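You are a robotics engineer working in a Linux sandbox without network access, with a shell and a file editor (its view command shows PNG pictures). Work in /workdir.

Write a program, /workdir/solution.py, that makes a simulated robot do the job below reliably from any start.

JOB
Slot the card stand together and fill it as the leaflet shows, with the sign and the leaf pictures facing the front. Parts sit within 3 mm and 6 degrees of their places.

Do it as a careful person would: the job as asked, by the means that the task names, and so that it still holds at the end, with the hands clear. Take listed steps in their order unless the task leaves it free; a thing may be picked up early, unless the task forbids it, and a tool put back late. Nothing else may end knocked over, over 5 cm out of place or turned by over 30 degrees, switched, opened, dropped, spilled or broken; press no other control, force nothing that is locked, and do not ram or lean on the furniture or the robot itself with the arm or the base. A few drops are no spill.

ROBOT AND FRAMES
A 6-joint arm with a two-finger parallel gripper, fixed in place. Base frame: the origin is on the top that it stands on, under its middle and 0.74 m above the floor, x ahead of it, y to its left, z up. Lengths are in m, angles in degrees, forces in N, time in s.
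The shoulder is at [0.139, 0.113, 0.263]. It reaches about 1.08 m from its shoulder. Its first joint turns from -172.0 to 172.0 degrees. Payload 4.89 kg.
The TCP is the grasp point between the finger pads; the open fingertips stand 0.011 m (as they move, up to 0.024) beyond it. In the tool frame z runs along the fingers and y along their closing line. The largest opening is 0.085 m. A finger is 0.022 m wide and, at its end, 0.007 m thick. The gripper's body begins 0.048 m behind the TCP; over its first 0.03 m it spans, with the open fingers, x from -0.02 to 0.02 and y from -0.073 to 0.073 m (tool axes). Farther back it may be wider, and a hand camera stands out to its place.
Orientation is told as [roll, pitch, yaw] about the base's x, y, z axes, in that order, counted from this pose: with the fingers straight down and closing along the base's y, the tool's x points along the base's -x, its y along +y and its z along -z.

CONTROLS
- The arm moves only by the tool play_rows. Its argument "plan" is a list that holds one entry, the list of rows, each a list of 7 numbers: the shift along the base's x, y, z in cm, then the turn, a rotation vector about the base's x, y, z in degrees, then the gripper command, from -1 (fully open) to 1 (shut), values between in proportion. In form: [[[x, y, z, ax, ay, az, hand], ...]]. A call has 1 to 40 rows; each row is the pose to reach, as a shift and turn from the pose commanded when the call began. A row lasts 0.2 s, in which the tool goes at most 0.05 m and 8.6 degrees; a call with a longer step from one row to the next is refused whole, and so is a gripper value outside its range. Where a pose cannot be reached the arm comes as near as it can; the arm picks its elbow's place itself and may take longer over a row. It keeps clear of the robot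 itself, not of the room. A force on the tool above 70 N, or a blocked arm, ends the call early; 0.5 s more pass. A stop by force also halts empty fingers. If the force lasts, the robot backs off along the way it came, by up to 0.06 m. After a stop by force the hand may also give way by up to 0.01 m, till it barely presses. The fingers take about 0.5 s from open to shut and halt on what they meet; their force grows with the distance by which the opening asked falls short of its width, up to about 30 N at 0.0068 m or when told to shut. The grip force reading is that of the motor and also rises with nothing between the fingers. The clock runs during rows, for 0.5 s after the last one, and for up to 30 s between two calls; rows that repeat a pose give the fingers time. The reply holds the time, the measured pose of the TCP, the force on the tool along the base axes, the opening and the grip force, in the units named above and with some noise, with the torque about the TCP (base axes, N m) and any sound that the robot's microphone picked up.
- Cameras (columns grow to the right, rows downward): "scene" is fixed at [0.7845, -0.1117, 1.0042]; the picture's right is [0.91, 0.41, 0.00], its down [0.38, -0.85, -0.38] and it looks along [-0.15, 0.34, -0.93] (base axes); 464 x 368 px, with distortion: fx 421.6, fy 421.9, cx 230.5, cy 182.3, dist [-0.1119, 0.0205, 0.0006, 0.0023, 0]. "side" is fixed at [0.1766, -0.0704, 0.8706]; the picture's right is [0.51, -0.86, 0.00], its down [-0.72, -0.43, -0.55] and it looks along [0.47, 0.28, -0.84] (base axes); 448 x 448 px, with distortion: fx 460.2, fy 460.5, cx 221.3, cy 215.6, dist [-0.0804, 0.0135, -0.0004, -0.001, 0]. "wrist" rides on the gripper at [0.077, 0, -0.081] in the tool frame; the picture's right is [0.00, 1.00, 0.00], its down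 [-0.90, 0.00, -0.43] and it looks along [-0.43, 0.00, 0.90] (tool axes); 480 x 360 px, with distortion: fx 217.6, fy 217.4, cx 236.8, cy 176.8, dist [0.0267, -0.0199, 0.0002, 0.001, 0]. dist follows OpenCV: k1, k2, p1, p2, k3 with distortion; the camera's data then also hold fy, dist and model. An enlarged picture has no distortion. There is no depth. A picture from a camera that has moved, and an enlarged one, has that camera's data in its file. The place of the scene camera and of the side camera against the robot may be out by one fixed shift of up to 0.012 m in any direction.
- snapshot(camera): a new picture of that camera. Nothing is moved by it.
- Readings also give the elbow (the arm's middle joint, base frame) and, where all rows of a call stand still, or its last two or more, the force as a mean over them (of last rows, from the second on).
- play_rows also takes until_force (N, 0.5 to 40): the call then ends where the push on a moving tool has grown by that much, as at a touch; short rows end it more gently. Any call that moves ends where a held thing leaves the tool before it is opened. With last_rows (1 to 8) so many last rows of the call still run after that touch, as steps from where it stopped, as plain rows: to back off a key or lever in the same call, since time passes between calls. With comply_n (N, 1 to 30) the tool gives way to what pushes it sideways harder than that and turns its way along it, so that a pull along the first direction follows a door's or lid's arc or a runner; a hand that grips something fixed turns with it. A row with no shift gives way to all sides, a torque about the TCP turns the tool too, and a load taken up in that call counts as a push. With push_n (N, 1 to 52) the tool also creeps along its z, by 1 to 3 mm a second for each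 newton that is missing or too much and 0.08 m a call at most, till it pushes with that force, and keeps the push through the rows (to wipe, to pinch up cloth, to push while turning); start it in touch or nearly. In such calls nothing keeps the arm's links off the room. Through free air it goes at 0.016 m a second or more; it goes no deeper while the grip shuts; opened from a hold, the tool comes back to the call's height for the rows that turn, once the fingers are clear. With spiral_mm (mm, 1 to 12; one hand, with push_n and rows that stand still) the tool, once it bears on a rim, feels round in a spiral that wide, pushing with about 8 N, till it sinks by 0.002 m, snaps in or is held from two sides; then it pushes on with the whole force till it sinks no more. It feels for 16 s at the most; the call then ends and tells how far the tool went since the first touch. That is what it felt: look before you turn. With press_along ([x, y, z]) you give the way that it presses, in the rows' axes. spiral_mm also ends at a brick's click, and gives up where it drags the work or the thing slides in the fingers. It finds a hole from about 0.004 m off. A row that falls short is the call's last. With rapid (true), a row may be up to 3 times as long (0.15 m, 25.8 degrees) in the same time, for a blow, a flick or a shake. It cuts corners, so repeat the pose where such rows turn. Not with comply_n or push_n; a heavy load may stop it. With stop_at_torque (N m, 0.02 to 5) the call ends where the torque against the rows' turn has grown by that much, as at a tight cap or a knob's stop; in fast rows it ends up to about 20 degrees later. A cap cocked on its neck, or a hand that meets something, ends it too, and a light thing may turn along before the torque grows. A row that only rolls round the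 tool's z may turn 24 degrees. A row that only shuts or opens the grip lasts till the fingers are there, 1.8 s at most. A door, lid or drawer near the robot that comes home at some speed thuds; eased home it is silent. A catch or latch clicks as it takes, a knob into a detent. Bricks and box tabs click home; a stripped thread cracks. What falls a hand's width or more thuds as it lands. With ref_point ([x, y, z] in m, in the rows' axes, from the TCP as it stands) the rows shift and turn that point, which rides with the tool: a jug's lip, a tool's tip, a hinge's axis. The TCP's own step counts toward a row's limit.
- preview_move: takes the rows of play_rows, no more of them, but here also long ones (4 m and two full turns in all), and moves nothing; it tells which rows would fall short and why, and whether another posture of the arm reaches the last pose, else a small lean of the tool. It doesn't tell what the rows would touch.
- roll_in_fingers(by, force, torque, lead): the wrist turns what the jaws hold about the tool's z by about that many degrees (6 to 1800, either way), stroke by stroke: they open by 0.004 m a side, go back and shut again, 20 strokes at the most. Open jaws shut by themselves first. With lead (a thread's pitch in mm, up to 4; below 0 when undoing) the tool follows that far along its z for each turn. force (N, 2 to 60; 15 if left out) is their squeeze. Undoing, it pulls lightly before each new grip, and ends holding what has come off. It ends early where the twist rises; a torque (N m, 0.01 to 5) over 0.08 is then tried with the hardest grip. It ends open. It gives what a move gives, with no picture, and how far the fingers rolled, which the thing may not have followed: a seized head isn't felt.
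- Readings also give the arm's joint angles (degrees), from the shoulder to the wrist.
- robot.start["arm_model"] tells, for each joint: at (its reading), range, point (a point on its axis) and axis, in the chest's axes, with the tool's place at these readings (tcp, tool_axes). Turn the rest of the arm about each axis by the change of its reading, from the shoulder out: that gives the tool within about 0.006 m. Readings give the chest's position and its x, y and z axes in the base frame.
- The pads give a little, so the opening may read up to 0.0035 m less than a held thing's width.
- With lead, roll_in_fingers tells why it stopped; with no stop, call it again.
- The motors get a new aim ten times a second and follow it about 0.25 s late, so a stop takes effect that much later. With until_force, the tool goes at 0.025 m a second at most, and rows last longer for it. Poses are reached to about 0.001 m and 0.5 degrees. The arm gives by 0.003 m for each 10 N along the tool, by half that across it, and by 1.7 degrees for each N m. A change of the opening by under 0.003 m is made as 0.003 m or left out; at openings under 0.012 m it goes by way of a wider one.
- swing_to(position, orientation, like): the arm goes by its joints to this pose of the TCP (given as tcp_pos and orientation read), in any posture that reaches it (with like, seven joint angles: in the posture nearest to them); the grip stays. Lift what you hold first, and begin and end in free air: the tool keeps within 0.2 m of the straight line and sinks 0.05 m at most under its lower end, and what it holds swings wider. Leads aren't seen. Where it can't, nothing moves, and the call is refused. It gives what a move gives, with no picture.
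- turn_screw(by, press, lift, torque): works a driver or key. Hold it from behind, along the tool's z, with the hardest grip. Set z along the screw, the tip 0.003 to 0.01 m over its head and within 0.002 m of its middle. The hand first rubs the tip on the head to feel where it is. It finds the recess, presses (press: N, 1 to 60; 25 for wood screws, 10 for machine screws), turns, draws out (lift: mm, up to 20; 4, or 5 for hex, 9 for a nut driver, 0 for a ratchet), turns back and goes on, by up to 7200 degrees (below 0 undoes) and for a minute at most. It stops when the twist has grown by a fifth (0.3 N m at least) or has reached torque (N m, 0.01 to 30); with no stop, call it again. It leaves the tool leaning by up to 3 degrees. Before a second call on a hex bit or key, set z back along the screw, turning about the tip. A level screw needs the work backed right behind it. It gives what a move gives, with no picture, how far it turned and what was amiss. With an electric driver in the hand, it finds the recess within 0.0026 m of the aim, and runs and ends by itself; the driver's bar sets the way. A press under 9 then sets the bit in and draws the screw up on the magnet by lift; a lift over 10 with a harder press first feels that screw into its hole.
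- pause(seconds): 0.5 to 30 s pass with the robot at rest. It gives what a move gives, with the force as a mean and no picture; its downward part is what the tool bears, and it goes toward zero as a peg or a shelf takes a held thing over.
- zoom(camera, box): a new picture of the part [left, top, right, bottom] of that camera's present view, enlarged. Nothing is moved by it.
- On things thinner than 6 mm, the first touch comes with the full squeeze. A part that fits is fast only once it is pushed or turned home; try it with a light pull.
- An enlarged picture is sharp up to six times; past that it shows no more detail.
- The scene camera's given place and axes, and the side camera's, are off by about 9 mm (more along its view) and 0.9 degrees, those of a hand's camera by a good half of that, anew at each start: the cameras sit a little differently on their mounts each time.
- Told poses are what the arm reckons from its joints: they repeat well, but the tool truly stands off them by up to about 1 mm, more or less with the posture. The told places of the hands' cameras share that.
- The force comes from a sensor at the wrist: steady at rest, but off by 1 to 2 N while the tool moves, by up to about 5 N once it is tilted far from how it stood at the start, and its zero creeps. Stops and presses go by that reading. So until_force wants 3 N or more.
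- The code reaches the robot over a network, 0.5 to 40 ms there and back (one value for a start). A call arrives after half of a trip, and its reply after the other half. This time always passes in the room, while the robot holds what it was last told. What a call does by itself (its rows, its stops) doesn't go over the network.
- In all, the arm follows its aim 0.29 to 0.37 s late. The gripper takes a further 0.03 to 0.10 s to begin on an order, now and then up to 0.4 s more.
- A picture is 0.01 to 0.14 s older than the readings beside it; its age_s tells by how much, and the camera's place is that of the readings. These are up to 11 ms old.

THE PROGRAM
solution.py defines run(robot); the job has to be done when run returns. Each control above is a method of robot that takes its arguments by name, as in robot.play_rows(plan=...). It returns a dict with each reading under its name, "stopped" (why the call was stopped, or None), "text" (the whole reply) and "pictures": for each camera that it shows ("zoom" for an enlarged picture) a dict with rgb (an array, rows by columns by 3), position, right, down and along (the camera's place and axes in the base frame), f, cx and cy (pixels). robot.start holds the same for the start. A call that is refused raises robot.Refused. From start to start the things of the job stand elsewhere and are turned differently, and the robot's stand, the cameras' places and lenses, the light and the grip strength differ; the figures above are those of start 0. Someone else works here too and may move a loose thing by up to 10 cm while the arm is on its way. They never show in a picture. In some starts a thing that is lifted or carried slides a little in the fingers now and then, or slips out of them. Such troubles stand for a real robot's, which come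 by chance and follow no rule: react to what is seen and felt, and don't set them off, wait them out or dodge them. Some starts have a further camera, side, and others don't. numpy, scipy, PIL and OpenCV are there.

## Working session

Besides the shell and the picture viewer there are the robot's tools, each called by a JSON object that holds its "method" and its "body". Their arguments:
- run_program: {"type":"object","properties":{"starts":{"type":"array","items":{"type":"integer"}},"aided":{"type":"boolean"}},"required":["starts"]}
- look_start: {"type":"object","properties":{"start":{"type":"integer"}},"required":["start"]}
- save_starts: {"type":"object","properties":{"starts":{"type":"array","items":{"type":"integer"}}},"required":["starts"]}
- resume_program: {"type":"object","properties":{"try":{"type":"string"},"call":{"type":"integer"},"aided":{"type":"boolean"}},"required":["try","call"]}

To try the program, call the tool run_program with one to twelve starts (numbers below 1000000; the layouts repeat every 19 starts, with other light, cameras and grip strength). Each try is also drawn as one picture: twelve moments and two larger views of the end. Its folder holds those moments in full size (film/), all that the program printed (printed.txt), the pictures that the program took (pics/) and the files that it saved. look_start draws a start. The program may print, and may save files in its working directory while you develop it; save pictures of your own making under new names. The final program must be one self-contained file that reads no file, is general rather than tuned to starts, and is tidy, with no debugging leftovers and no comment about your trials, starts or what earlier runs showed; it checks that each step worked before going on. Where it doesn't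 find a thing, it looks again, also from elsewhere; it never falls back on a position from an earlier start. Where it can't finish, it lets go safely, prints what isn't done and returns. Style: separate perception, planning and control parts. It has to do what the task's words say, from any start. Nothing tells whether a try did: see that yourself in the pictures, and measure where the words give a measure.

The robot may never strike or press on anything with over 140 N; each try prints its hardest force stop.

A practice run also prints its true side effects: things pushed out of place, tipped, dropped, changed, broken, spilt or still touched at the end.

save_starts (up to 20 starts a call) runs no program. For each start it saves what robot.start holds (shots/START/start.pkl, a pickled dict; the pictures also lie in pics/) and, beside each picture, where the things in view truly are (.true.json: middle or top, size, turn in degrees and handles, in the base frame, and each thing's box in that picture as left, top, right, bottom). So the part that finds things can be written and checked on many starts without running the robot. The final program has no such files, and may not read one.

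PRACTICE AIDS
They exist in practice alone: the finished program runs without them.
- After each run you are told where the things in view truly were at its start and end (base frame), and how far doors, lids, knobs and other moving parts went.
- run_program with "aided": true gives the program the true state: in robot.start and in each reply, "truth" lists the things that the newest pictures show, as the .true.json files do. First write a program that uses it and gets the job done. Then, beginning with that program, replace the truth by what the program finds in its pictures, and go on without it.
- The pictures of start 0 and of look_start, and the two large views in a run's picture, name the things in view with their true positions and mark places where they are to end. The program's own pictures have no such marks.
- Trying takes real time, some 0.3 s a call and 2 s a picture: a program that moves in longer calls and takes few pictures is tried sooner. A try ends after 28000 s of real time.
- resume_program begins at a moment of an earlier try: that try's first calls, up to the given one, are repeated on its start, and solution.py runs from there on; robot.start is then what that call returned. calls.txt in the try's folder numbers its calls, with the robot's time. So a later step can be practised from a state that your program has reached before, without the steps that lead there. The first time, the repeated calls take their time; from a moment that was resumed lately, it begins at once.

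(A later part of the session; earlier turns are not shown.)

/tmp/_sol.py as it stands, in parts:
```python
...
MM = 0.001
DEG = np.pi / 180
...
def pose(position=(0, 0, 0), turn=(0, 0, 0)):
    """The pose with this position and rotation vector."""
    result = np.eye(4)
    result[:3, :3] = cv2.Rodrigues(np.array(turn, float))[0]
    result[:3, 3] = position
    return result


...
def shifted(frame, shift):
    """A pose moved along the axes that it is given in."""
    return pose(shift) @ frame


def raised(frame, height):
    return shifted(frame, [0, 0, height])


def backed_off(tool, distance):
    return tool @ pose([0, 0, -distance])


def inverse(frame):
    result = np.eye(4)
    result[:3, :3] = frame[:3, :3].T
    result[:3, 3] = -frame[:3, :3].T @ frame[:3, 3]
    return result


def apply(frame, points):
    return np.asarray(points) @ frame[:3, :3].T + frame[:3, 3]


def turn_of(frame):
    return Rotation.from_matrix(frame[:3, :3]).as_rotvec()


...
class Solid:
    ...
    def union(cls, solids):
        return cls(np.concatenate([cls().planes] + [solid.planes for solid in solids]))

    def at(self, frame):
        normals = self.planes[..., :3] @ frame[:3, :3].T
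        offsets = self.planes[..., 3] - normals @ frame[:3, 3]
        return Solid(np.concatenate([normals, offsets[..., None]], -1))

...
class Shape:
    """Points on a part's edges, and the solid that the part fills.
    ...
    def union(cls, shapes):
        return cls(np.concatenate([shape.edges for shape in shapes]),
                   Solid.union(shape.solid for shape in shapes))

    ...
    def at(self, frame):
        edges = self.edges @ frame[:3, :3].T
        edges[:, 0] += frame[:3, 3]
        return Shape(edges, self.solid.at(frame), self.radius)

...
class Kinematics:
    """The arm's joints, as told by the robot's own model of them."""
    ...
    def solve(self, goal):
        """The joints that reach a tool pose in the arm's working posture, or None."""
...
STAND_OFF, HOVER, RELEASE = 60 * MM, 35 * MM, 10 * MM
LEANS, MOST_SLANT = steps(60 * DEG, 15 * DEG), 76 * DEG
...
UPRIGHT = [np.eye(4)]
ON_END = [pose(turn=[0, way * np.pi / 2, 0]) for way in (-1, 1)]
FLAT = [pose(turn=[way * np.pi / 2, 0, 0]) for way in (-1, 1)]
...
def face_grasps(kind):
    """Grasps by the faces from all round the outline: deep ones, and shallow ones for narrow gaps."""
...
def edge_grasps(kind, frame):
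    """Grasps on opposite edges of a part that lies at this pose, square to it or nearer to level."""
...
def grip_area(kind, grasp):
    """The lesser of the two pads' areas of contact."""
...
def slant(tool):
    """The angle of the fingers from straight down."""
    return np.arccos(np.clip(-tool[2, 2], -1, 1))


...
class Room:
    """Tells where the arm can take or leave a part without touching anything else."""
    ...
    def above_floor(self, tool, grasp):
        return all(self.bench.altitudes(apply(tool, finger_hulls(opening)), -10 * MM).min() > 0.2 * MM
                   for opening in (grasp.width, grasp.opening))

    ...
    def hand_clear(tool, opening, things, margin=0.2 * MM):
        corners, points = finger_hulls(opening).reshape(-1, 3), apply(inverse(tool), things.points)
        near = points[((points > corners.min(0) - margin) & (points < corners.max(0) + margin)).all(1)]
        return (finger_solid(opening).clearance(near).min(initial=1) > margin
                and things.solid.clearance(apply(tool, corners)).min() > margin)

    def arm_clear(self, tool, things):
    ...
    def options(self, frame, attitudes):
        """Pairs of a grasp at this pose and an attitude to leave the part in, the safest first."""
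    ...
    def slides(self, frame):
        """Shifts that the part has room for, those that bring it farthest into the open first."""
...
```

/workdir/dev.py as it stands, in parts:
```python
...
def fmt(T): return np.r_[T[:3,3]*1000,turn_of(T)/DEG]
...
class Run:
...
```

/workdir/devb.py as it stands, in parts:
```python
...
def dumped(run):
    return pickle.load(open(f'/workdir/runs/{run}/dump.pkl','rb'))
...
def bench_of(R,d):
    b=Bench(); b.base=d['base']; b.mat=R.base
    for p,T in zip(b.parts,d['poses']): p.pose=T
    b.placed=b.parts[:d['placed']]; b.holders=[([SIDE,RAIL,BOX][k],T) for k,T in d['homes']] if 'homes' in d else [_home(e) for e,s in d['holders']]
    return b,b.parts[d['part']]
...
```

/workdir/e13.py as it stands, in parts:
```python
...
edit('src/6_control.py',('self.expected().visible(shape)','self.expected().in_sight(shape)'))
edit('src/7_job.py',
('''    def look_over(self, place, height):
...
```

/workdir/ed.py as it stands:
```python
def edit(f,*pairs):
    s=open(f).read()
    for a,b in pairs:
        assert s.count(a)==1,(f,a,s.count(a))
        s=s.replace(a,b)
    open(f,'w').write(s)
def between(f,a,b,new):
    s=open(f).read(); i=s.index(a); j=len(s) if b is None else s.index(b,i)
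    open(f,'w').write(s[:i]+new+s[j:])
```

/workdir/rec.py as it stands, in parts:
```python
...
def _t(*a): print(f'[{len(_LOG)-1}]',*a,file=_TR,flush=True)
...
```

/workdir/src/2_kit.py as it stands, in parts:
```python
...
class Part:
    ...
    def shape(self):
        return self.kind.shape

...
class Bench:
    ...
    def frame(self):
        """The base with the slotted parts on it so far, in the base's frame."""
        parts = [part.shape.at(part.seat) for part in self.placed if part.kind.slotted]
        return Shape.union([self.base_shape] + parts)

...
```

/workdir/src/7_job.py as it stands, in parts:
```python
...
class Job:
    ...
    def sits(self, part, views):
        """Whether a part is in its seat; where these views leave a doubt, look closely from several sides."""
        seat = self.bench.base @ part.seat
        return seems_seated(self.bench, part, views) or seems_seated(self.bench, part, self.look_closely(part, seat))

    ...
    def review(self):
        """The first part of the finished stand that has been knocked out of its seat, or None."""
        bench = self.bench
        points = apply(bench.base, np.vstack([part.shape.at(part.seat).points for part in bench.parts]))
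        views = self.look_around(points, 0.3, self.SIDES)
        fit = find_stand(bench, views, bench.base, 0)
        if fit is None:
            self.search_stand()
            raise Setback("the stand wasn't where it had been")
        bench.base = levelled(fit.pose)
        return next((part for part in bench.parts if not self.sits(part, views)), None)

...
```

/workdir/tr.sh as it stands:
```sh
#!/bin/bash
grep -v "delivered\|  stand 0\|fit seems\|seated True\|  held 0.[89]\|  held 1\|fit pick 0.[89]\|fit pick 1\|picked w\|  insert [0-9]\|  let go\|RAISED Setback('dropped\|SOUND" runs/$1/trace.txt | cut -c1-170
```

{"method": "run_program", "body": {"starts": [64,65,66,67,68,69], "aided": true}}

```text
start 64: the program ran to its end; ended at 479 s after 271 calls; force stops 0; side effects: none; picture: runs/031_start64/film.png
truly, at the start (base frame, m): stand base middle [0.636, -0.311, 0.024], turned -45.0 degrees; stepped side middle [0.524, -0.231, 0.075], turned -45.0 degrees; stepped side middle [0.486, -0.192, 0.075], turned -45.0 degrees; sign rail middle [0.322, -0.207, 0.039], turned -45.0 degrees; plain rail middle [0.365, -0.165, 0.039], turned -45.0 degrees; plain rail middle [0.407, -0.122, 0.039], turned -45.0 degrees; plain rail middle [0.45, -0.08, 0.039], turned -45.0 degrees; plain rail middle [0.492, -0.038, 0.039], turned -45.0 degrees; red card box middle [0.784, -0.593, 0.048], turned -45.0 degrees; yellow card box middle [0.778, -0.402, 0.048], turned -45.0 degrees; green card box middle [0.686, -0.494, 0.048], turned -45.0 degrees; purple card box middle [0.877, -0.502, 0.048], turned -45.0 degrees; grey project board middle [0.619, -0.328, 0.014], turned -45.0 degrees
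truly, at the end (base frame, m): stand base middle [0.635, -0.312, 0.024], turned -45.0 degrees; stepped side middle [0.666, -0.332, 0.094], turned -45.0 degrees; stepped side middle [0.615, -0.281, 0.094], turned -45.0 degrees; sign rail middle [0.603, -0.344, 0.07], turned -45.0 degrees; plain rail middle [0.622, -0.325, 0.09], turned -45.0 degrees; plain rail middle [0.64, -0.307, 0.11], turned -45.0 degrees; plain rail middle [0.659, -0.289, 0.13], turned -45.0 degrees; plain rail middle [0.677, -0.27, 0.15], turned -45.0 degrees; red card box middle [0.613, -0.335, 0.119], turned -45.0 degrees; yellow card box middle [0.63, -0.317, 0.139], turned -45.0 degrees; green card box middle [0.65, -0.298, 0.159], turned -45.0 degrees; purple card box middle [0.668, -0.279, 0.179], turned -45.0 degrees; grey project board middle [0.619, -0.328, 0.014], turned -45.0 degrees
cpu 63 calls 272

start 65: the program ran to its end; ended at 559 s after 317 calls; force stops 0; side effects: none; picture: runs/031_start65/film.png
truly, at the start (base frame, m): stand base middle [0.76, 0.231, 0.024], turned 0.0 degrees; stepped side middle [0.625, 0.208, 0.075], turned 0.0 degrees; stepped side middle [0.57, 0.208, 0.075], turned 0.0 degrees; sign rail middle [0.465, 0.082, 0.039], turned 0.0 degrees; plain rail middle [0.465, 0.142, 0.039], turned 0.0 degrees; plain rail middle [0.465, 0.202, 0.039], turned 0.0 degrees; plain rail middle [0.465, 0.262, 0.039], turned 0.0 degrees; plain rail middle [0.465, 0.322, 0.039], turned 0.0 degrees; red card box middle [1.065, 0.137, 0.048], turned 0.0 degrees; yellow card box middle [0.925, 0.267, 0.048], turned 0.0 degrees; green card box middle [0.925, 0.137, 0.048], turned 0.0 degrees; purple card box middle [1.065, 0.267, 0.048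], turned 0.0 degrees
truly, at the end (base frame, m): stand base middle [0.76, 0.23, 0.024], turned 0.0 degrees; stepped side middle [0.797, 0.237, 0.094], turned 0.0 degrees; stepped side middle [0.724, 0.237, 0.094], turned 0.0 degrees; sign rail middle [0.76, 0.184, 0.07], turned 0.0 degrees; plain rail middle [0.761, 0.236, 0.11], turned 0.0 degrees; plain rail middle [0.761, 0.21, 0.09], turned 0.0 degrees; plain rail middle [0.76, 0.262, 0.13], turned 0.0 degrees; plain rail middle [0.761, 0.288, 0.15], turned 0.0 degrees; red card box middle [0.761, 0.196, 0.119], turned -1.0 degrees; yellow card box middle [0.761, 0.222, 0.139], turned 0.0 degrees; green card box middle [0.76, 0.249, 0.159], turned 0.0 degrees; purple card box middle [0.76, 0.275, 0.179], turned 0.0 degrees
Setback: stopped in row 8: the held thing left the tool; the commanded pose is now the measured one
Setback: the green card box didn't go in
cpu 86 calls 318

start 66: the program ran to its end; ended at 485 s after 270 calls; force stops 0; side effects: none; picture: runs/031_start66/film.png
truly, at the start (base frame, m): stand base middle [0.76, 0.23, 0.024], turned 0.0 degrees; stepped side middle [0.625, 0.208, 0.075], turned 0.0 degrees; stepped side middle [0.57, 0.208, 0.075], turned 0.0 degrees; sign rail middle [0.465, 0.082, 0.039], turned 0.0 degrees; plain rail middle [0.465, 0.142, 0.039], turned 0.0 degrees; plain rail middle [0.465, 0.202, 0.039], turned 0.0 degrees; plain rail middle [0.465, 0.262, 0.039], turned 0.0 degrees; plain rail middle [0.465, 0.322, 0.039], turned 0.0 degrees; red card box middle [1.065, 0.137, 0.048], turned 0.0 degrees; yellow card box middle [0.925, 0.267, 0.048], turned 0.0 degrees; green card box middle [0.925, 0.137, 0.048], turned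 0.0 degrees; purple card box middle [1.065, 0.267, 0.048], turned 0.0 degrees; green leaf blotter middle [0.237, 0.373, 0.024], turned 0.0 degrees; red leaf blotter middle [0.237, 0.275, 0.024], turned 0.0 degrees; leaf press leaflet middle [0.025, 0.564, 0.133], turned 0.0 degrees; felt pad middle [0.237, 0.177, 0.024], turned 0.0 degrees
truly, at the end (base frame, m): stand base middle [0.76, 0.23, 0.024], turned 0.0 degrees; stepped side middle [0.796, 0.237, 0.094], turned 0.0 degrees; stepped side middle [0.724, 0.237, 0.094], turned 0.0 degrees; sign rail middle [0.76, 0.184, 0.07], turned 0.0 degrees; plain rail middle [0.761, 0.211, 0.09], turned 0.0 degrees; plain rail middle [0.761, 0.237, 0.11], turned 0.0 degrees; plain rail middle [0.76, 0.263, 0.13], turned 0.0 degrees; plain rail middle [0.76, 0.288, 0.15], turned 0.0 degrees; red card box middle [0.761, 0.197, 0.119], turned 0.0 degrees; yellow card box middle [0.759, 0.222, 0.139], turned 1.0 degrees; green card box middle [0.761, 0.25, 0.159], turned 0.0 degrees; purple card box middle [0.761, 0.276, 0.179], turned 0.0 degrees; green leaf blotter middle [0.237, 0.373, 0.024], turned 0.0 degrees; red leaf blotter middle [0.237, 0.275, 0.024], turned 0.0 degrees; leaf press leaflet middle [0.025, 0.564, 0.133], turned 0.0 degrees; felt pad middle [0.237, 0.177, 0.024], turned 0.0 degrees
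cpu 66 calls 271

start 67: the program ran to its end; ended at 495 s after 276 calls; force stops 0; side effects: none; picture: runs/031_start67/film.png
truly, at the start (base frame, m): stand base middle [0.763, 0.22, 0.024], turned -1.0 degrees; stepped side middle [0.628, 0.199, 0.075], turned -1.0 degrees; stepped side middle [0.573, 0.2, 0.075], turned -1.0 degrees; sign rail middle [0.466, 0.075, 0.039], turned -1.0 degrees; plain rail middle [0.467, 0.135, 0.039], turned -1.0 degrees; plain rail middle [0.467, 0.195, 0.039], turned -1.0 degrees; plain rail middle [0.468, 0.255, 0.039], turned -1.0 degrees; plain rail middle [0.469, 0.315, 0.039], turned -1.0 degrees; red card box middle [1.067, 0.123, 0.048], turned -1.0 degrees; yellow card box middle [0.928, 0.255, 0.048], turned -1.0 degrees; green card box middle [0.927, 0.125, 0.048], turned -1.0 degrees; purple card box middle [1.068, 0.253, 0.048], turned -1.0 degrees; green leaf blotter middle [0.237, 0.373, 0.024], turned 0.0 degrees; leaf press leaflet middle [0.025, 0.564, 0.133], turned 0.0 degrees; red leaf blotter middle [0.237, 0.275, 0.024], turned 0.0 degrees; felt pad middle [0.237, 0.177, 0.024], turned 0.0 degrees
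truly, at the end (base frame, m): stand base middle [0.763, 0.22, 0.024], turned -1.0 degrees; stepped side middle [0.799, 0.226, 0.094], turned -1.0 degrees; stepped side middle [0.727, 0.227, 0.094], turned -1.0 degrees; sign rail middle [0.763, 0.173, 0.07], turned -1.0 degrees; plain rail middle [0.763, 0.226, 0.11], turned -1.0 degrees; plain rail middle [0.763, 0.2, 0.09], turned -1.0 degrees; plain rail middle [0.763, 0.251, 0.13], turned -1.0 degrees; plain rail middle [0.764, 0.277, 0.15], turned -1.0 degrees; red card box middle [0.763, 0.187, 0.119], turned -1.0 degrees; yellow card box middle [0.763, 0.212, 0.139], turned -1.0 degrees; green card box middle [0.763, 0.239, 0.159], turned -1.0 degrees; purple card box middle [0.764, 0.266, 0.179], turned -1.0 degrees; green leaf blotter middle [0.237, 0.373, 0.024], turned 0.0 degrees; leaf press leaflet middle [0.025, 0.564, 0.133], turned 0.0 degrees; red leaf blotter middle [0.237, 0.275, 0.024], turned 0.0 degrees; felt pad middle [0.237, 0.177, 0.024], turned 0.0 degrees
cpu 69 calls 277

start 68: the program ran to its end; ended at 487 s after 269 calls; force stops 0; side effects: none; picture: runs/031_start68/film.png
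truly, at the start (base frame, m): stand base middle [0.625, -0.324, 0.024], turned -44.0 degrees; stepped side middle [0.512, -0.246, 0.075], turned -44.0 degrees; stepped side middle [0.473, -0.208, 0.075], turned -44.0 degrees; sign rail middle [0.31, -0.225, 0.039], turned -44.0 degrees; plain rail middle [0.351, -0.182, 0.039], turned -44.0 degrees; plain rail middle [0.393, -0.139, 0.039], turned -44.0 degrees; plain rail middle [0.435, -0.096, 0.039], turned -44.0 degrees; plain rail middle [0.477, -0.053, 0.039], turned -44.0 degrees; red card box middle [0.778, -0.603, 0.048], turned -44.0 degrees; yellow card box middle [0.768, -0.413, 0.048], turned -44.0 degrees; green card box middle [0.678, -0.506, 0.048], turned -44.0 degrees; purple card box middle [0.869, -0.51, 0.048], turned -44.0 degrees; card stand leaflet middle [0.787, -0.065, 0.133], turned -34.0 degrees; green leaf blotter middle [0.361, 0.167, 0.024], turned -45.0 degrees; red leaf blotter middle [0.291, 0.098, 0.024], turned -45.0 degrees
truly, at the end (base frame, m): stand base middle [0.624, -0.324, 0.024], turned -44.0 degrees; stepped side middle [0.655, -0.344, 0.094], turned -44.0 degrees; stepped side middle [0.604, -0.294, 0.094], turned -44.0 degrees; sign rail middle [0.593, -0.358, 0.07], turned -44.0 degrees; plain rail middle [0.611, -0.339, 0.09], turned -44.0 degrees; plain rail middle [0.629, -0.32, 0.11], turned -44.0 degrees; plain rail middle [0.647, -0.302, 0.13], turned -44.0 degrees; plain rail middle [0.665, -0.283, 0.15], turned -44.0 degrees; red card box middle [0.602, -0.349, 0.119], turned -44.0 degrees; yellow card box middle [0.62, -0.33, 0.139], turned -44.0 degrees; green card box middle [0.638, -0.312, 0.159], turned -44.0 degrees; purple card box middle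 [0.656, -0.293, 0.179], turned -44.0 degrees; card stand leaflet middle [0.787, -0.065, 0.133], turned -34.0 degrees; green leaf blotter middle [0.361, 0.167, 0.024], turned -45.0 degrees; red leaf blotter middle [0.291, 0.098, 0.024], turned -45.0 degrees
cpu 65 calls 270

start 69: the program ran to its end; ended at 490 s after 277 calls; force stops 0; side effects: none; picture: runs/031_start69/film.png
truly, at the start (base frame, m): stand base middle [0.76, 0.23, 0.024], turned 0.0 degrees; stepped side middle [0.625, 0.208, 0.075], turned 0.0 degrees; stepped side middle [0.57, 0.208, 0.075], turned 0.0 degrees; sign rail middle [0.465, 0.082, 0.039], turned 0.0 degrees; plain rail middle [0.465, 0.142, 0.039], turned 0.0 degrees; plain rail middle [0.465, 0.202, 0.039], turned 0.0 degrees; plain rail middle [0.465, 0.262, 0.039], turned 0.0 degrees; plain rail middle [0.465, 0.322, 0.039], turned 0.0 degrees; red card box middle [1.065, 0.137, 0.048], turned 0.0 degrees; yellow card box middle [0.925, 0.267, 0.048], turned 0.0 degrees; green card box middle [0.925, 0.137, 0.048], turned 0.0 degrees; purple card box middle [1.065, 0.267, 0.048], turned 0.0 degrees; grey project board middle [0.76, 0.207, 0.014], turned 0.0 degrees; felt pad middle [0.237, 0.177, 0.024], turned 0.0 degrees; red leaf blotter middle [0.237, 0.275, 0.024], turned 0.0 degrees
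truly, at the end (base frame, m): stand base middle [0.76, 0.23, 0.024], turned 0.0 degrees; stepped side middle [0.797, 0.237, 0.094], turned 0.0 degrees; stepped side middle [0.725, 0.238, 0.094], turned 0.0 degrees; sign rail middle [0.761, 0.184, 0.07], turned 0.0 degrees; plain rail middle [0.761, 0.21, 0.09], turned 0.0 degrees; plain rail middle [0.761, 0.236, 0.11], turned 0.0 degrees; plain rail middle [0.761, 0.288, 0.15], turned 0.0 degrees; plain rail middle [0.761, 0.262, 0.13], turned 0.0 degrees; red card box middle [0.76, 0.197, 0.119], turned 0.0 degrees; yellow card box middle [0.761, 0.222, 0.139], turned 0.0 degrees; green card box middle [0.762, 0.249, 0.159], turned 0.0 degrees; purple card box middle [0.761, 0.275, 0.179], turned 0.0 degrees; grey project board middle [0.76, 0.207, 0.014], turned 0.0 degrees; felt pad middle [0.237, 0.177, 0.024], turned 0.0 degrees; red leaf blotter middle [0.237, 0.275, 0.024], turned 0.0 degrees
cpu 74 calls 278
```

```bash
cd /workdir && for s in 64 65 67 69; do echo "--- $s"; sed -n '/review begins/,$p' runs/031_start$s/trace.txt | awk '/fit seems/{n++; printf "%s ", $4; next} {print}' | cut -c1-150; done; ./tr.sh 031_start65 | sed -n 1,60p
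```

```text
--- 64
[264] review begins
[270]   stand 0 0.87/1052/15 [-0.25  0.46  0.96 -0.03  0.08  0.02]
0.85/63/18 0.81/74/10 0.64/57/3 [270]   seated True 3
0.95/86/22 0.79/73/12 0.58/59/3 [270]   seated True 3
0.94/259/21 0.94/263/21 0.54/169/2 [270]   seated True 3
0.88/143/19 0.83/129/16 0.65/116/7 [270]   seated True 3
0.78/127/12 0.74/143/8 0.66/106/6 [270]   seated True 3
0.80/160/14 0.74/149/9 0.58/118/3 [270]   seated True 3
0.89/120/19 0.84/117/17 0.55/121/3 [270]   seated True 3
0.96/230/22 0.66/192/7 0.64/185/3 [270]   seated True 3
0.99/237/24 0.92/220/17 0.57/151/4 [270]   seated True 3
1.00/232/23 0.74/172/11 0.58/152/2 [270]   seated True 3
0.98/238/24 0.75/174/10 0.61/161/3 [270]   seated True 3
[270] REVIEW None
--- 65
[310] review begins
[316]   stand 0 0.85/990/17 [ 0.6  -0.65 -0.18 -0.   -0.06  0.05]
0.78/55/13 0.80/62/13 0.62/61/5 [316]   seated True 3
0.91/63/20 0.90/66/14 0.61/55/4 [316]   seated True 3
0.90/219/20 0.87/204/18 0.58/173/3 [316]   seated True 3
0.81/132/15 0.81/134/14 0.66/117/5 [316]   seated True 3
0.80/179/17 0.64/153/8 0.72/166/8 [316]   seated True 3
0.78/152/14 0.61/126/3 0.56/120/1 [316]   seated True 3
0.83/122/16 0.76/124/9 0.57/105/4 [316]   seated True 3
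0.94/240/22 0.63/199/7 0.65/179/6 [316]   seated True 3
1.00/186/26 0.64/121/8 0.57/138/4 [316]   seated True 3
1.00/168/24 0.83/142/15 0.59/130/2 [316]   seated True 3
0.93/255/17 0.88/255/17 0.59/181/2 [316]   seated True 3
[316] REVIEW None
--- 67
[269] review begins
[275]   stand 0 0.83/982/15 [ 0.56 -0.62  0.06 -0.05 -0.1  -0.06]
0.85/55/18 0.77/56/11 0.50/47/0 [275]   seated True 3
0.93/69/22 0.82/68/14 0.53/53/2 [275]   seated True 3
0.85/219/18 0.84/217/18 0.47/142/-2 [275]   seated True 3
0.84/147/17 0.84/146/16 0.66/110/6 [275]   seated True 3
0.75/104/13 0.61/83/6 0.70/103/7 [275]   seated True 3
0.82/158/11 0.66/137/6 0.47/102/-1 [275]   seated True 3
0.78/108/14 0.57/101/2 0.57/118/3 [275]   seated True 3
0.94/219/20 0.64/188/5 0.54/152/1 [275]   seated True 3
1.00/240/23 0.70/184/9 0.68/180/4 [275]   seated True 3
0.99/215/21 0.58/127/4 0.48/110/-0 [275]   seated True 3
0.94/257/19 0.74/238/9 0.55/170/2 [275]   seated True 3
[275] REVIEW None
--- 69
[270] review begins
[276]   stand 0 0.87/1022/15 [ 0.66 -0.69  0.36 -0.04  0.07  0.09]
0.89/56/17 0.91/59/12 0.56/52/-1 [276]   seated True 3
0.95/81/19 0.89/72/13 0.64/61/4 [276]   seated True 3
0.96/249/20 0.96/252/19 0.53/151/1 [276]   seated True 3
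0.88/151/16 0.87/151/15 0.69/124/9 [276]   seated True 3
0.78/106/13 0.66/102/7 0.63/108/4 [276]   seated True 3
0.81/161/13 0.74/149/10 0.46/99/-1 [276]   seated True 3
0.86/116/18 0.87/119/18 0.54/98/2 [276]   seated True 3
0.97/232/21 0.60/184/6 0.61/179/3 [276]   seated True 3
1.00/170/23 0.88/214/14 0.67/124/7 [276]   seated True 3
0.99/188/23 0.62/130/3 0.59/117/3 [276]   seated True 3
0.94/227/18 0.77/183/10 0.58/181/3 [276]   seated True 3
[276] REVIEW None
[13] calibrate [ 74.1   8.6 -71.5] [760.22 230.03   9.39   0.     0.    -0.22] 1.00/924/18
[37] == right stepped side [10.  0. 82.] 0
[58] == left stepped side [10.  0. 82.] 0
[79] == sign rail [ 0.  0. 64.] 0
[87]    STOP stopped in row 8: the held thing left the tool; the commanded pose is now the measured one [0.5672, 0.1177, 0.1601] [-0.3, -0.2, 0.3] 0.0
[87] install RAISED Setback('stopped in row 8: the held thing left the tool; the commanded pose is now the measured one')
[95]    find_fallen sign rail 0.88/403/18 c=[521.5  101.08  40.01] up=[-0.    0.01  1.  ] yaw=-1 10s
[103]    refit_fallen sign rail 0.98/467/24 c=[521.71 101.06  39.68] up=[-0. -0.  1.] yaw=-1 3s
[103] == sign rail [ 0.  0. 64.] 0
[124] == plain rail 1 [ 0.  0. 64.] 0
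[145] == plain rail 2 [ 0.  0. 64.] 0
[166] == plain rail 3 [ 0.  0. 64.] 0
[188] == plain rail 4 [ 0.  0. 64.] 0
[209] == red card box [-9.  0. 86.] 23
[230] == yellow card box [33.  0. 85.] 8
[251] == green card box [ 0.  0. 84.] 0
[275] insert RAISED Setback("the green card box didn't go in")
[275] install RAISED Setback("the green card box didn't go in")
[289] == purple card box [-24.   0.  86.] 30
[310] review begins
[316] REVIEW None
```

```bash
cd /workdir && sed -n '/== green card/,/== purple/p' runs/031_start65/trace.txt | cut -c1-170; python - <<'EOF'
from devb import *
R=Run('031_start65')
for i in range(258,290):
    n,k,r=R.L[i]
    if 'tcp_pos' in r: print(i,n,k.get('until_force'),r['tcp_pos'],r['force'],r['width'],(r['stopped'] or '')[:50])
    else: print(i,n,[ (x['centre'],x.get('turn')) for x in r['truth'] if 'green card' in x['name']])
EOF
```

```text
[251] == green card box [ 0.  0. 84.] 0
[253]     fit pick 1.00/54/26 
[258]   picked w 0.0148 [ 0.18 -0.25  0.22 -0.34  0.    0.1 ]
[260]   stand 0 0.91/326/19 [ 0.15  0.11  0.58 -0.03 -0.07 -0.01]
[263]   held 1.00/46/20 2 [ 0.01  0.57  0.34 -0.02 -0.2   0.03]
[264]   stand 0 0.85/285/16 [-0.21 -0.31 -0.19 -0.06 -0.08 -0.01]
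[275] insert RAISED Setback("the green card box didn't go in")
[275] install RAISED Setback("the green card box didn't go in")
[277]   stand 0 0.91/329/19 [ 0.06  0.18  0.52 -0.   -0.11  0.02]
[280]   held 0.97/45/22 2 [ 0.1  -0.09 -7.01 -0.01  0.11 -0.18]
[281]   stand 0 0.89/282/18 [-0.1   0.19 -0.17 -0.06 -0.09 -0.03]
[286]   insert 5 [ 0.2   0.4  -0.17  0.07  0.06 -0.1 ] [0.1, -0.5, 1.3]
[286]   let go 0.0148 c=[760.98 249.09 159.63] up=[-0.  0.  1.] yaw=-0 [0.1, -0.5, 1.3]
[289]     fit seems_seated 1.00/74/23 [-0.03  0.09 -0.48 -0.21 -0.06 -0.15]
[289]     fit seems_seated 0.98/49/24 [-0.74  0.49  0.26 -0.54 -0.2  -0.17]
[289]     fit seems_seated 0.97/73/19 [-1.24  0.88 -0.68 -0.63 -0.27 -0.07]
[289]   seated True 1
[289] == purple card box [-24.   0.  86.] 30
258 play_rows None [0.9249, 0.1369, 0.1174] [0.3, -0.6, -0.5] 0.0148 
259 play_rows None [0.761, 0.2486, 0.2984] [0.1, -0.5, -0.6] 0.0148 
260 zoom [([0.76, 0.249, 0.254], None)]
261 play_rows None [0.7606, 0.2485, 0.2789] [0.2, -0.8, 0.4] 0.0148 
262 zoom [([0.76, 0.249, 0.234], None)]
263 zoom [([0.76, 0.249, 0.234], None)]
264 zoom [([0.76, 0.249, 0.234], None)]
265 play_rows 8 [0.7612, 0.2479, 0.2557] [0.4, -0.1, 0.1] 0.0148 
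266 play_rows 8 [0.761, 0.2478, 0.2501] [-0.1, -0.2, 0.4] 0.0148 
267 play_rows 8 [0.761, 0.2478, 0.2479] [0.3, -0.5, -0.1] 0.0148 
268 play_rows 8 [0.761, 0.248, 0.2466] [0.2, -0.5, -0.4] 0.0148 
269 play_rows 10 [0.7621, 0.2481, 0.2109] [0.4, -0.4, 1.2] 0.0148 stopped in row 16: the force on the tool changed b
270 play_rows 16 [0.7622, 0.2479, 0.2109] [0.3, 0.0, 2.1] 0.0148 stopped in row 5: the force on the tool changed by
271 play_rows 8 [0.7622, 0.2475, 0.2134] [0.6, -0.6, -0.7] 0.0148 
272 play_rows 10 [0.7629, 0.2479, 0.2109] [0.5, 0.1, 1.5] 0.0148 stopped in row 5: the force on the tool changed by
273 play_rows 8 [0.7589, 0.2475, 0.2134] [0.5, -0.2, -0.2] 0.0148 
274 play_rows 10 [0.7595, 0.2477, 0.2109] [0.4, -0.1, 1.5] 0.0148 stopped in row 5: the force on the tool changed by
275 play_rows None [0.7586, 0.2471, 0.2504] [0.7, -0.9, -0.5] 0.0148 
276 play_rows None [0.761, 0.248, 0.2988] [0.4, -0.4, -0.1] 0.0148 
277 zoom [([0.761, 0.249, 0.247], None)]
278 play_rows None [0.7612, 0.2483, 0.2793] [0.3, -0.4, 0.2] 0.0148 
279 zoom [([0.761, 0.249, 0.227], None)]
280 zoom [([0.761, 0.249, 0.227], None)]
281 zoom [([0.761, 0.249, 0.227], None)]
282 play_rows 8 [0.7611, 0.2482, 0.2632] [0.2, -1.1, 0.1] 0.0148 
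283 play_rows 8 [0.7602, 0.2477, 0.2577] [0.9, -0.6, 0.0] 0.0148 
284 play_rows 8 [0.7612, 0.2481, 0.2545] [0.6, -0.8, -0.4] 0.0148 
285 play_rows 8 [0.7612, 0.2481, 0.2542] [0.5, -0.9, -0.2] 0.0148 
286 play_rows 10 [0.7611, 0.2485, 0.2108] [0.1, -0.5, 1.3] 0.0148 stopped in row 18: the force on the tool changed b
287 play_rows None [0.7611, 0.2485, 0.2108] [0.6, -0.5, 0.7] 0.0248 
288 play_rows None [0.761, 0.2487, 0.2706] [0.3, -0.7, -0.1] 0.0248 
289 zoom [([0.76, 0.249, 0.159], None)]
```

```bash
cd /workdir && cat > e14.py <<'EOF'
from ed import *
edit('src/7_job.py',
('''        """The first part of the finished stand that has been knocked out of its seat, or None."""
''','''        """The first box on the finished stand that has been knocked out of its seat, or None."""
'''),
('''        return next((part for part in bench.parts if not self.sits(part, views)), None)''',
'''        return next((part for part in bench.parts if not part.kind.slotted and not self.sits(part, views)), None)'''))
EOF
python e14.py; cat > knock.py <<'EOF'

_inst=Job.install; _DONE=[]
def _install(j,part):
    rng=np.random.default_rng(int(abs(j.bench.mat[0,3])*1e6))
    k=7+rng.integers(3); d=rng.choice([-1,1])*rng.choice([4.5,8,15])*MM
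    if part is j.bench.parts[k] and not _DONE:
        seat=part.seat; part.seat=shifted(seat,[d,0,0])
        try: _inst(j,part); _DONE.append(1); _t('KNOCKED',part.name,d)
        finally: part.seat=seat
    else: _inst(j,part)
Job.install=_install
EOF
./build.sh rec.py knock.py
```

```text
2325 solution.py
```

{"method": "run_program", "body": {"starts": [70,71,72,73], "aided": true}}

```text
start 70: the program ran to its end; ended at 889 s after 460 calls; force stops 0; side effects: none; picture: runs/032_start70/film.png
truly, at the start (base frame, m): stand base middle [0.761, 0.22, 0.024], turned 0.0 degrees; stepped side middle [0.626, 0.197, 0.075], turned 0.0 degrees; stepped side middle [0.571, 0.197, 0.075], turned 0.0 degrees; sign rail middle [0.466, 0.072, 0.039], turned 0.0 degrees; plain rail middle [0.466, 0.132, 0.039], turned 0.0 degrees; plain rail middle [0.466, 0.192, 0.039], turned 0.0 degrees; plain rail middle [0.466, 0.252, 0.039], turned 0.0 degrees; plain rail middle [0.466, 0.312, 0.039], turned 0.0 degrees; red card box middle [1.066, 0.126, 0.048], turned 0.0 degrees; yellow card box middle [0.926, 0.256, 0.048], turned 0.0 degrees; green card box middle [0.926, 0.126, 0.048], turned 0.0 degrees; purple card box middle [1.066, 0.256, 0.048], turned 0.0 degrees; felt pad middle [0.237, 0.177, 0.024], turned 0.0 degrees; red leaf blotter middle [0.237, 0.275, 0.024], turned 0.0 degrees
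truly, at the end (base frame, m): stand base middle [0.761, 0.22, 0.024], turned 0.0 degrees; stepped side middle [0.797, 0.227, 0.094], turned 0.0 degrees; stepped side middle [0.725, 0.227, 0.094], turned 0.0 degrees; sign rail middle [0.761, 0.173, 0.07], turned 0.0 degrees; plain rail middle [0.761, 0.199, 0.09], turned 0.0 degrees; plain rail middle [0.761, 0.226, 0.11], turned 0.0 degrees; plain rail middle [0.761, 0.251, 0.13], turned 0.0 degrees; plain rail middle [0.761, 0.278, 0.15], turned 0.0 degrees; red card box middle [0.761, 0.186, 0.119], turned 0.0 degrees; yellow card box middle [0.76, 0.212, 0.139], turned 0.0 degrees; green card box middle [0.761, 0.238, 0.159], turned 0.0 degrees; purple card box middle [0.76, 0.265, 0.179], turned 0.0 degrees; felt pad middle [0.237, 0.177, 0.024], turned 0.0 degrees; red leaf blotter middle [0.237, 0.275, 0.024], turned 0.0 degrees
Setback: the right stepped side slipped out
Setback: the green card box was knocked out of its place
cpu 149 calls 461

start 71: the program ran to its end; ended at 841 s after 454 calls; force stops 0; side effects: none; picture: runs/032_start71/film.png
truly, at the start (base frame, m): stand base middle [0.76, 0.217, 0.024], turned 2.0 degrees; stepped side middle [0.625, 0.191, 0.075], turned 2.0 degrees; stepped side middle [0.57, 0.19, 0.075], turned 2.0 degrees; sign rail middle [0.469, 0.061, 0.039], turned 2.0 degrees; plain rail middle [0.467, 0.121, 0.039], turned 2.0 degrees; plain rail middle [0.465, 0.181, 0.039], turned 2.0 degrees; plain rail middle [0.464, 0.241, 0.039], turned 2.0 degrees; plain rail middle [0.462, 0.301, 0.039], turned 2.0 degrees; red card box middle [1.067, 0.132, 0.048], turned 2.0 degrees; yellow card box middle [0.924, 0.258, 0.048], turned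 2.0 degrees; green card box middle [0.927, 0.128, 0.048], turned 2.0 degrees; purple card box middle [1.063, 0.262, 0.048], turned 2.0 degrees; red leaf blotter middle [0.237, 0.275, 0.024], turned 0.0 degrees; felt pad middle [0.237, 0.177, 0.024], turned 0.0 degrees; green leaf blotter middle [0.237, 0.373, 0.024], turned 0.0 degrees; card stand leaflet middle [0.703, 0.508, 0.133], turned 3.0 degrees
truly, at the end (base frame, m): stand base middle [0.76, 0.217, 0.024], turned 2.0 degrees; stepped side middle [0.796, 0.226, 0.094], turned 2.0 degrees; stepped side middle [0.724, 0.224, 0.094], turned 1.0 degrees; sign rail middle [0.761, 0.172, 0.07], turned 2.0 degrees; plain rail middle [0.76, 0.198, 0.09], turned 2.0 degrees; plain rail middle [0.76, 0.224, 0.11], turned 2.0 degrees; plain rail middle [0.759, 0.25, 0.13], turned 1.0 degrees; plain rail middle [0.758, 0.276, 0.15], turned 2.0 degrees; red card box middle [0.761, 0.185, 0.119], turned 2.0 degrees; yellow card box middle [0.76, 0.211, 0.139], turned 2.0 degrees; green card box middle [0.759, 0.237, 0.159], turned 2.0 degrees; purple card box middle [0.759, 0.262, 0.179], turned 1.0 degrees; red leaf blotter middle [0.237, 0.275, 0.024], turned 0.0 degrees; felt pad middle [0.237, 0.177, 0.024], turned 0.0 degrees; green leaf blotter middle [0.237, 0.373, 0.024], turned 0.0 degrees; card stand leaflet middle [0.703, 0.508, 0.133], turned 3.0 degrees
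Setback: the red card box was knocked out of its place
cpu 108 calls 455

start 72: the program ran to its end; ended at 440 s after 227 calls; force stops 0; side effects: none; picture: runs/032_start72/film.png
truly, at the start (base frame, m): stand base middle [0.764, 0.214, 0.024], turned -1.0 degrees; stepped side middle [0.629, 0.194, 0.075], turned -1.0 degrees; stepped side middle [0.574, 0.195, 0.075], turned -1.0 degrees; sign rail middle [0.466, 0.072, 0.039], turned -1.0 degrees; plain rail middle [0.467, 0.132, 0.039], turned -1.0 degrees; plain rail middle [0.469, 0.192, 0.039], turned -1.0 degrees; plain rail middle [0.47, 0.252, 0.039], turned -1.0 degrees; plain rail middle [0.471, 0.312, 0.039], turned -1.0 degrees; red card box middle [1.067, 0.114, 0.048], turned -1.0 degrees; yellow card box middle [0.93, 0.247, 0.048], turned -1.0 degrees; green card box middle [0.927, 0.117, 0.048], turned -1.0 degrees; purple card box middle [1.07, 0.244, 0.048], turned -1.0 degrees; felt pad middle [0.237, 0.177, 0.024], turned 0.0 degrees; red leaf blotter middle [0.237, 0.275, 0.024], turned 0.0 degrees; green leaf blotter middle [0.237, 0.373, 0.024], turned 0.0 degrees; wing nut middle [0.108, 0.18, 0.019], turned 90.0 degrees
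truly, at the end (base frame, m): stand base middle [0.764, 0.213, 0.024], turned -1.0 degrees; stepped side middle [0.8, 0.22, 0.094], turned -1.0 degrees; stepped side middle [0.728, 0.221, 0.094], turned -1.0 degrees; sign rail middle [0.763, 0.167, 0.07], turned -1.0 degrees; plain rail middle [0.764, 0.193, 0.09], turned -1.0 degrees; plain rail middle [0.764, 0.22, 0.11], turned -1.0 degrees; plain rail middle [0.765, 0.246, 0.13], turned -1.0 degrees; plain rail middle [0.766, 0.272, 0.15], turned -1.0 degrees; red card box middle [0.763, 0.18, 0.119], turned -2.0 degrees; yellow card box middle [0.914, 0.286, 0.025], turned 2.0 degrees; green card box middle [0.927, 0.117, 0.048], turned -1.0 degrees; purple card box middle [1.07, 0.244, 0.048], turned -1.0 degrees; felt pad middle [0.237, 0.177, 0.024], turned 0.0 degrees; red leaf blotter middle [0.237, 0.275, 0.024], turned 0.0 degrees; green leaf blotter middle [0.237, 0.373, 0.024], turned 0.0 degrees; wing nut middle [0.108, 0.18, 0.019], turned 90.0 degrees
Setback: stopped in row 7: the held thing left the tool; the commanded pose is now the measured one
Stopped, because the hand can't get at the yellow card box. Not in place: yellow card box, green card box, purple card box.
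cpu 120 calls 228

start 73: the program ran to its end; ended at 852 s after 458 calls; force stops 0; side effects: none; picture: runs/032_start73/film.png
truly, at the start (base frame, m): stand base middle [0.76, 0.23, 0.024], turned 0.0 degrees; stepped side middle [0.625, 0.208, 0.075], turned 0.0 degrees; stepped side middle [0.57, 0.208, 0.075], turned 0.0 degrees; sign rail middle [0.465, 0.082, 0.039], turned 0.0 degrees; plain rail middle [0.465, 0.142, 0.039], turned 0.0 degrees; plain rail middle [0.465, 0.202, 0.039], turned 0.0 degrees; plain rail middle [0.465, 0.262, 0.039], turned 0.0 degrees; plain rail middle [0.465, 0.322, 0.039], turned 0.0 degrees; red card box middle [1.065, 0.137, 0.048], turned 0.0 degrees; yellow card box middle [0.925, 0.267, 0.048], turned 0.0 degrees; green card box middle [0.925, 0.137, 0.048], turned 0.0 degrees; purple card box middle [1.065, 0.267, 0.048], turned 0.0 degrees; green leaf blotter middle [0.237, 0.373, 0.024], turned 0.0 degrees; leaf press leaflet middle [0.025, 0.564, 0.133], turned 0.0 degrees; red leaf blotter middle [0.237, 0.275, 0.024], turned 0.0 degrees
truly, at the end (base frame, m): stand base middle [0.76, 0.23, 0.024], turned 0.0 degrees; stepped side middle [0.796, 0.237, 0.094], turned 0.0 degrees; stepped side middle [0.724, 0.237, 0.094], turned 0.0 degrees; sign rail middle [0.76, 0.184, 0.07], turned 0.0 degrees; plain rail middle [0.76, 0.21, 0.09], turned 0.0 degrees; plain rail middle [0.76, 0.236, 0.11], turned 0.0 degrees; plain rail middle [0.76, 0.262, 0.13], turned 0.0 degrees; plain rail middle [0.76, 0.288, 0.15], turned 0.0 degrees; red card box middle [0.761, 0.198, 0.119], turned 0.0 degrees; yellow card box middle [0.76, 0.223, 0.139], turned 0.0 degrees; green card box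 middle [0.761, 0.25, 0.159], turned 0.0 degrees; purple card box middle [0.761, 0.275, 0.179], turned 0.0 degrees; green leaf blotter middle [0.237, 0.373, 0.024], turned 0.0 degrees; leaf press leaflet middle [0.025, 0.564, 0.133], turned 0.0 degrees; red leaf blotter middle [0.237, 0.275, 0.024], turned 0.0 degrees
Setback: the red card box was knocked out of its place
Setback: stopped in row 20: the held thing left the tool; the commanded pose is now the measured one
cpu 119 calls 459
```

```bash
cd /workdir && ./tr.sh 032_start72 | tail -12; python - <<'EOF'
from devb import *
R=Run('032_start72'); print([ (i,s['cam']) for i,s in R.S.items() if i>205])
EOF
cat t33.py t50.py
```

```text
[120] == plain rail 2 [ 0.  0. 64.] 0
[140] == plain rail 3 [ 0.  0. 64.] 0
[161] == plain rail 4 [ 0.  0. 64.] 0
[181] == red card box [-9.  0. 86.] 23
[202] == yellow card box [33.  0. 85.] 8
[210]    STOP stopped in row 7: the held thing left the tool; the commanded pose is now the measured one [0.9171, 0.2343, 0.2902] [-0.1, 0.4, 0.2] 0.0
[210] install RAISED Setback('stopped in row 7: the held thing left the tool; the commanded pose is now the measured one')
[218]    find_fallen yellow card box 0.98/321/22 c=[914.39 285.92  24.68] up=[ 0.   -0.97 -0.22] yaw=2 8s
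[226]    refit_fallen yellow card box 0.91/537/21 c=[914.3  286.31  24.98] up=[-0.   -0.98 -0.22] yaw=2 2s
[226]   MOVE None 56s
[226]   SHOVE None
[226] install RAISED Impasse("the hand can't get at the yellow card box")
[(214, 'wrist'), (216, 'wrist'), (218, 'wrist'), (220, 'wrist'), (222, 'wrist'), (224, 'wrist'), (226, 'wrist')]
from devb import *
import sys
# montage of views: run:i,i,i ...
ims=[]
for a in sys.argv[1:]:
    run,idx=a.split(':'); R=Run(run)
    for i in idx.split(','):
        j=max(k for k in R.S if k<=int(i)); im=bgr(R.S[j]); cv2.putText(im,f'{run[-7:]} {j}',(5,15),0,0.5,(0,0,255),1); ims.append(im)
ims=[cv2.resize(i,(480,360)) for i in ims]
while len(ims)%3: ims.append(np.zeros_like(ims[0]))
cv2.imwrite('pics/o.png',np.vstack([np.hstack(ims[k:k+3]) for k in range(0,len(ims),3)]))
from devb import *
import sys
for run in sys.argv[1:]:
    R=Run(run); K=Kinematics(R.L[0][2]); seen=set()
    for d in dumped(run):
        b,p=bench_of(R,d)
        if p.pose is None or d['arg']: continue
        key=(p.name,tuple((p.pose[:3,3]*30).round()))
        if key in seen: continue
        seen.add(key); t=time.time(); out=[]
        head=f'{run} {d["i"]} {p.name} {(apply(inverse(b.base)@p.pose,p.kind.middle)*1000).round()} {p.pose[2,:3].round(1)}'
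        for n in range(5):
            if Room(K,b,p).seat_grasp(p.pose): out.append('READY'); break
            r=next_move(K,b,p)
            if r is None: out.append('shove' if Room(K,b,p).shove(p.pose) else 'NONE'); break
            s=show_move(b,r); out.append(f'{"" if r[0] is p else s[0]+" "}{s[1][0]}{s[3]}/{s[4]}a{s[5]}@{s[6][0]:.0f},{s[6][1]:.0f}{"EFU"[abs(s[7]).argmax()]}')
            r[0].pose=r[2]
        print(head,' '.join(out),f'{time.time()-t:.0f}s',flush=True)
```

```bash
cd /workdir && python t33.py 032_start72:214,216,218,220,222,224
```

```text
(no output)
```

View /workdir/pics/o.png

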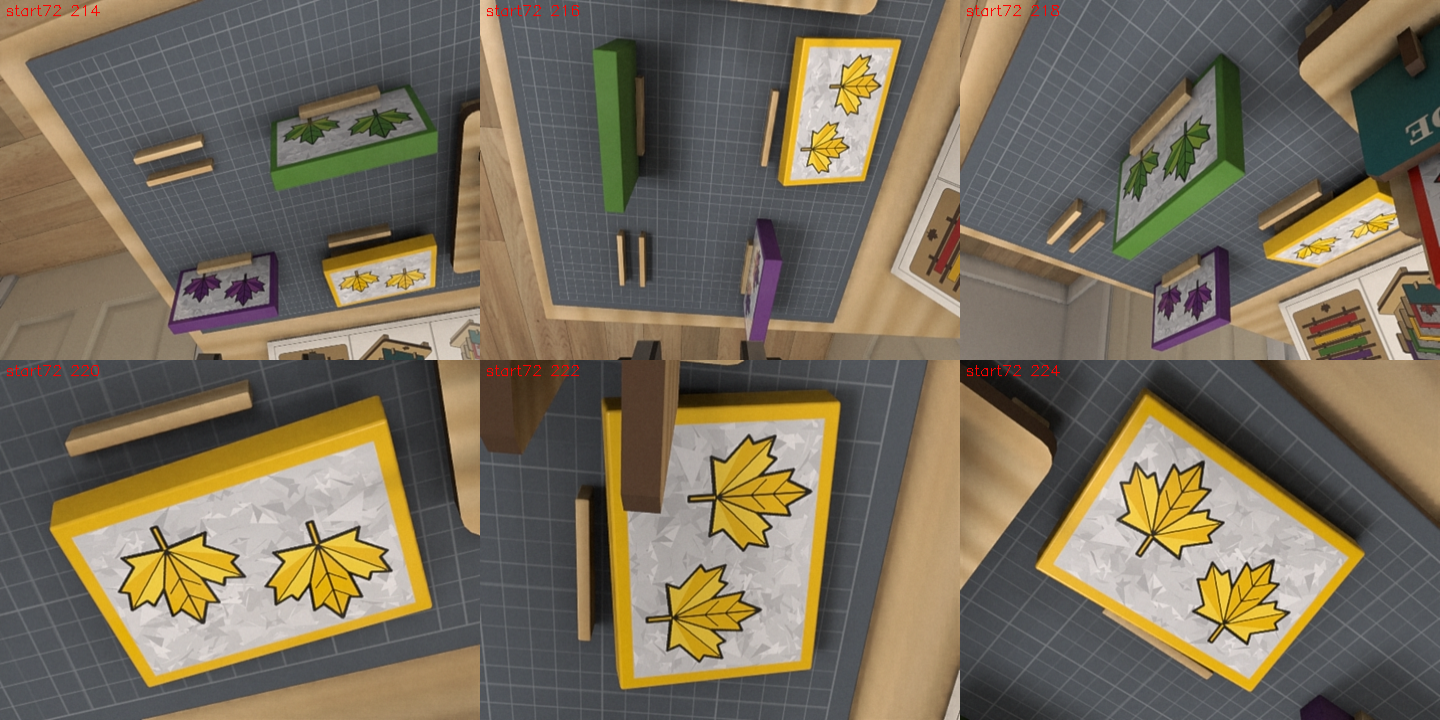

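```bash
cd /workdir && cat > t60.py <<'EOF'
from devb import *
import sys,collections
run=sys.argv[1]
R=Run(run); K=Kinematics(R.L[0][2]); d=dumped(run)[int(sys.argv[2]) if len(sys.argv)>2 else -1]; b,p=bench_of(R,d)
print(p.name,fmt(inverse(b.base)@p.pose),apply(inverse(b.base)@p.pose,p.kind.corners).min(0)*1000,apply(inverse(b.base)@p.pose,p.kind.corners).max(0)*1000)
self=Room(K,b,p); frame=p.pose
def why(frame,grasp):
    tool = frame @ grasp.tool
    everything = Shape.union([self.things, self.kind.shape.at(frame)])
    away = backed_off(tool, STAND_OFF)
    empty = [backed_off(tool, share * STAND_OFF) for share in (0, 0.2, 0.5, 1)] + [raised(away, 50 * MM)]
    if slant(tool)>=MOST_SLANT: return 'slant'
    if not self.above_floor(tool, grasp): return 'floor'
    if grip_area(self.kind,grasp)<18e-6: return 'area'
    if not self.hand_clear(grasp.tool, grasp.opening, self.kind.shape, 2 * MM): return 'self'
    for i,e in enumerate(empty):
        if not self.hand_clear(e, grasp.opening, everything): return f'hand{i}'
    for lift in (0,20,50):
        if not self.hand_clear(raised(tool, lift * MM), grasp.width, self.things): return f'lift{lift}'
    for i,e in enumerate((tool, away, raised(tool, HOVER))):
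        if K.solve(e) is None: return f'reach{i}'
        if not self.arm_clear(e,everything): return f'arm{i}'
    return 'OK'
C=collections.Counter()
for g in itertools.chain(face_grasps(p.kind),edge_grasps(p.kind,frame)):
    C[(g.by_faces,round(g.width*1000),why(frame,g))]+=1
for k in sorted(C): print(k,C[k])
print('slides',[(apply(pose(turn=turn_of(inverse(b.base))),s)*1000).round() for s in self.slides(frame)])
for A,n in ((UPRIGHT,'up'),(ON_END,'end'),(FLAT,'flat'),([frame],'same')):
    o=list(itertools.islice(self.options(frame,A),24)); print(n,len(o),[(round(slant(frame@g.tool)/DEG),round(slant(a@g.tool)/DEG)) for g,a in o[:8]])
EOF
python t60.py 032_start72
```

```text
yellow card box [ 150.97   38.11   24.89 -102.54   -2.65    2.49] [92.74 33.59  0.38] [204.94 118.64  32.44]
(np.False_, 78, 'area') 358
(np.False_, 78, 'arm0') 56
(np.False_, 78, 'floor') 216
(np.False_, 78, 'hand0') 66
(np.False_, 78, 'hand1') 28
(np.False_, 78, 'hand2') 42
(np.False_, 78, 'hand3') 36
(np.False_, 78, 'reach0') 278
(np.False_, 79, 'area') 320
(np.False_, 79, 'arm0') 15
(np.False_, 79, 'floor') 216
(np.False_, 79, 'hand0') 428
(np.False_, 79, 'reach0') 49
(np.False_, 79, 'self') 52
(np.True_, 15, 'slant') 1224
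slides [array([48., -0.,  0.])]
up 0 []
end 0 []
flat 0 []
same 0 []
```

```bash
cd /workdir && cat >> t60.py <<'EOF'
print(K.limits/DEG,K.most_roll/DEG, R.L[0][2]['arm_model']['range'])
T=collections.defaultdict(collections.Counter)
for g in edge_grasps(p.kind,frame):
    w=why(frame,g)
    if w in('area','floor') or g.width>0.0785: continue
    t=frame@g.tool; T[(round(t[0,0]/abs(t[0,0])),round(np.arcsin(t[0,2])/DEG/5)*5)][w]+=1
for k in sorted(T): print('camera x',k[0],'lean x',k[1],dict(T[k]))
EOF
python t60.py 032_start72 | tail -28
```

```text
up 0 []
end 0 []
flat 0 []
same 0 []
[[-167.  167.]
 [ -92.  109.]
 [  14.  154.]
 [ -63.  270.]
 [  20.  160.]
 [ -inf   inf]] 167.00000000000003 [[-170.0, 170.0], [-95.0, 112.0], [0.0, 0.0], [2.0, 164.0], [-66.0, 273.0], [-170.0, 170.0], [-175.0, 175.0]]
camera x -1 lean x -60 {'reach0': 10, 'hand3': 4, 'hand2': 4, 'hand1': 2, 'hand0': 3}
camera x -1 lean x -45 {'reach0': 18, 'hand2': 2, 'hand1': 2, 'hand0': 1}
camera x -1 lean x -30 {'reach0': 23}
camera x -1 lean x -15 {'reach0': 36}
camera x -1 lean x 0 {'arm0': 24, 'reach0': 24}
camera x -1 lean x 15 {'hand0': 7, 'hand2': 3, 'arm0': 24}
camera x -1 lean x 30 {'hand0': 7, 'hand1': 3, 'hand2': 2, 'hand3': 2, 'arm0': 8}
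camera x -1 lean x 45 {'hand0': 7, 'hand1': 4, 'hand2': 5, 'hand3': 6}
camera x -1 lean x 60 {'hand0': 8, 'hand1': 3, 'hand2': 5, 'hand3': 6}
camera x 1 lean x -60 {'reach0': 10, 'hand3': 4, 'hand2': 4, 'hand1': 2, 'hand0': 3}
camera x 1 lean x -45 {'reach0': 18, 'hand2': 2, 'hand1': 2, 'hand0': 1}
camera x 1 lean x -30 {'reach0': 23}
camera x 1 lean x -15 {'reach0': 36}
camera x 1 lean x 0 {'reach0': 48}
camera x 1 lean x 15 {'hand0': 7, 'hand2': 3, 'reach0': 24}
camera x 1 lean x 30 {'hand0': 7, 'hand1': 3, 'hand2': 2, 'hand3': 2, 'reach0': 8}
camera x 1 lean x 45 {'hand0': 7, 'hand1': 4, 'hand2': 5, 'hand3': 6}
camera x 1 lean x 60 {'hand0': 8, 'hand1': 3, 'hand2': 5, 'hand3': 6}
```

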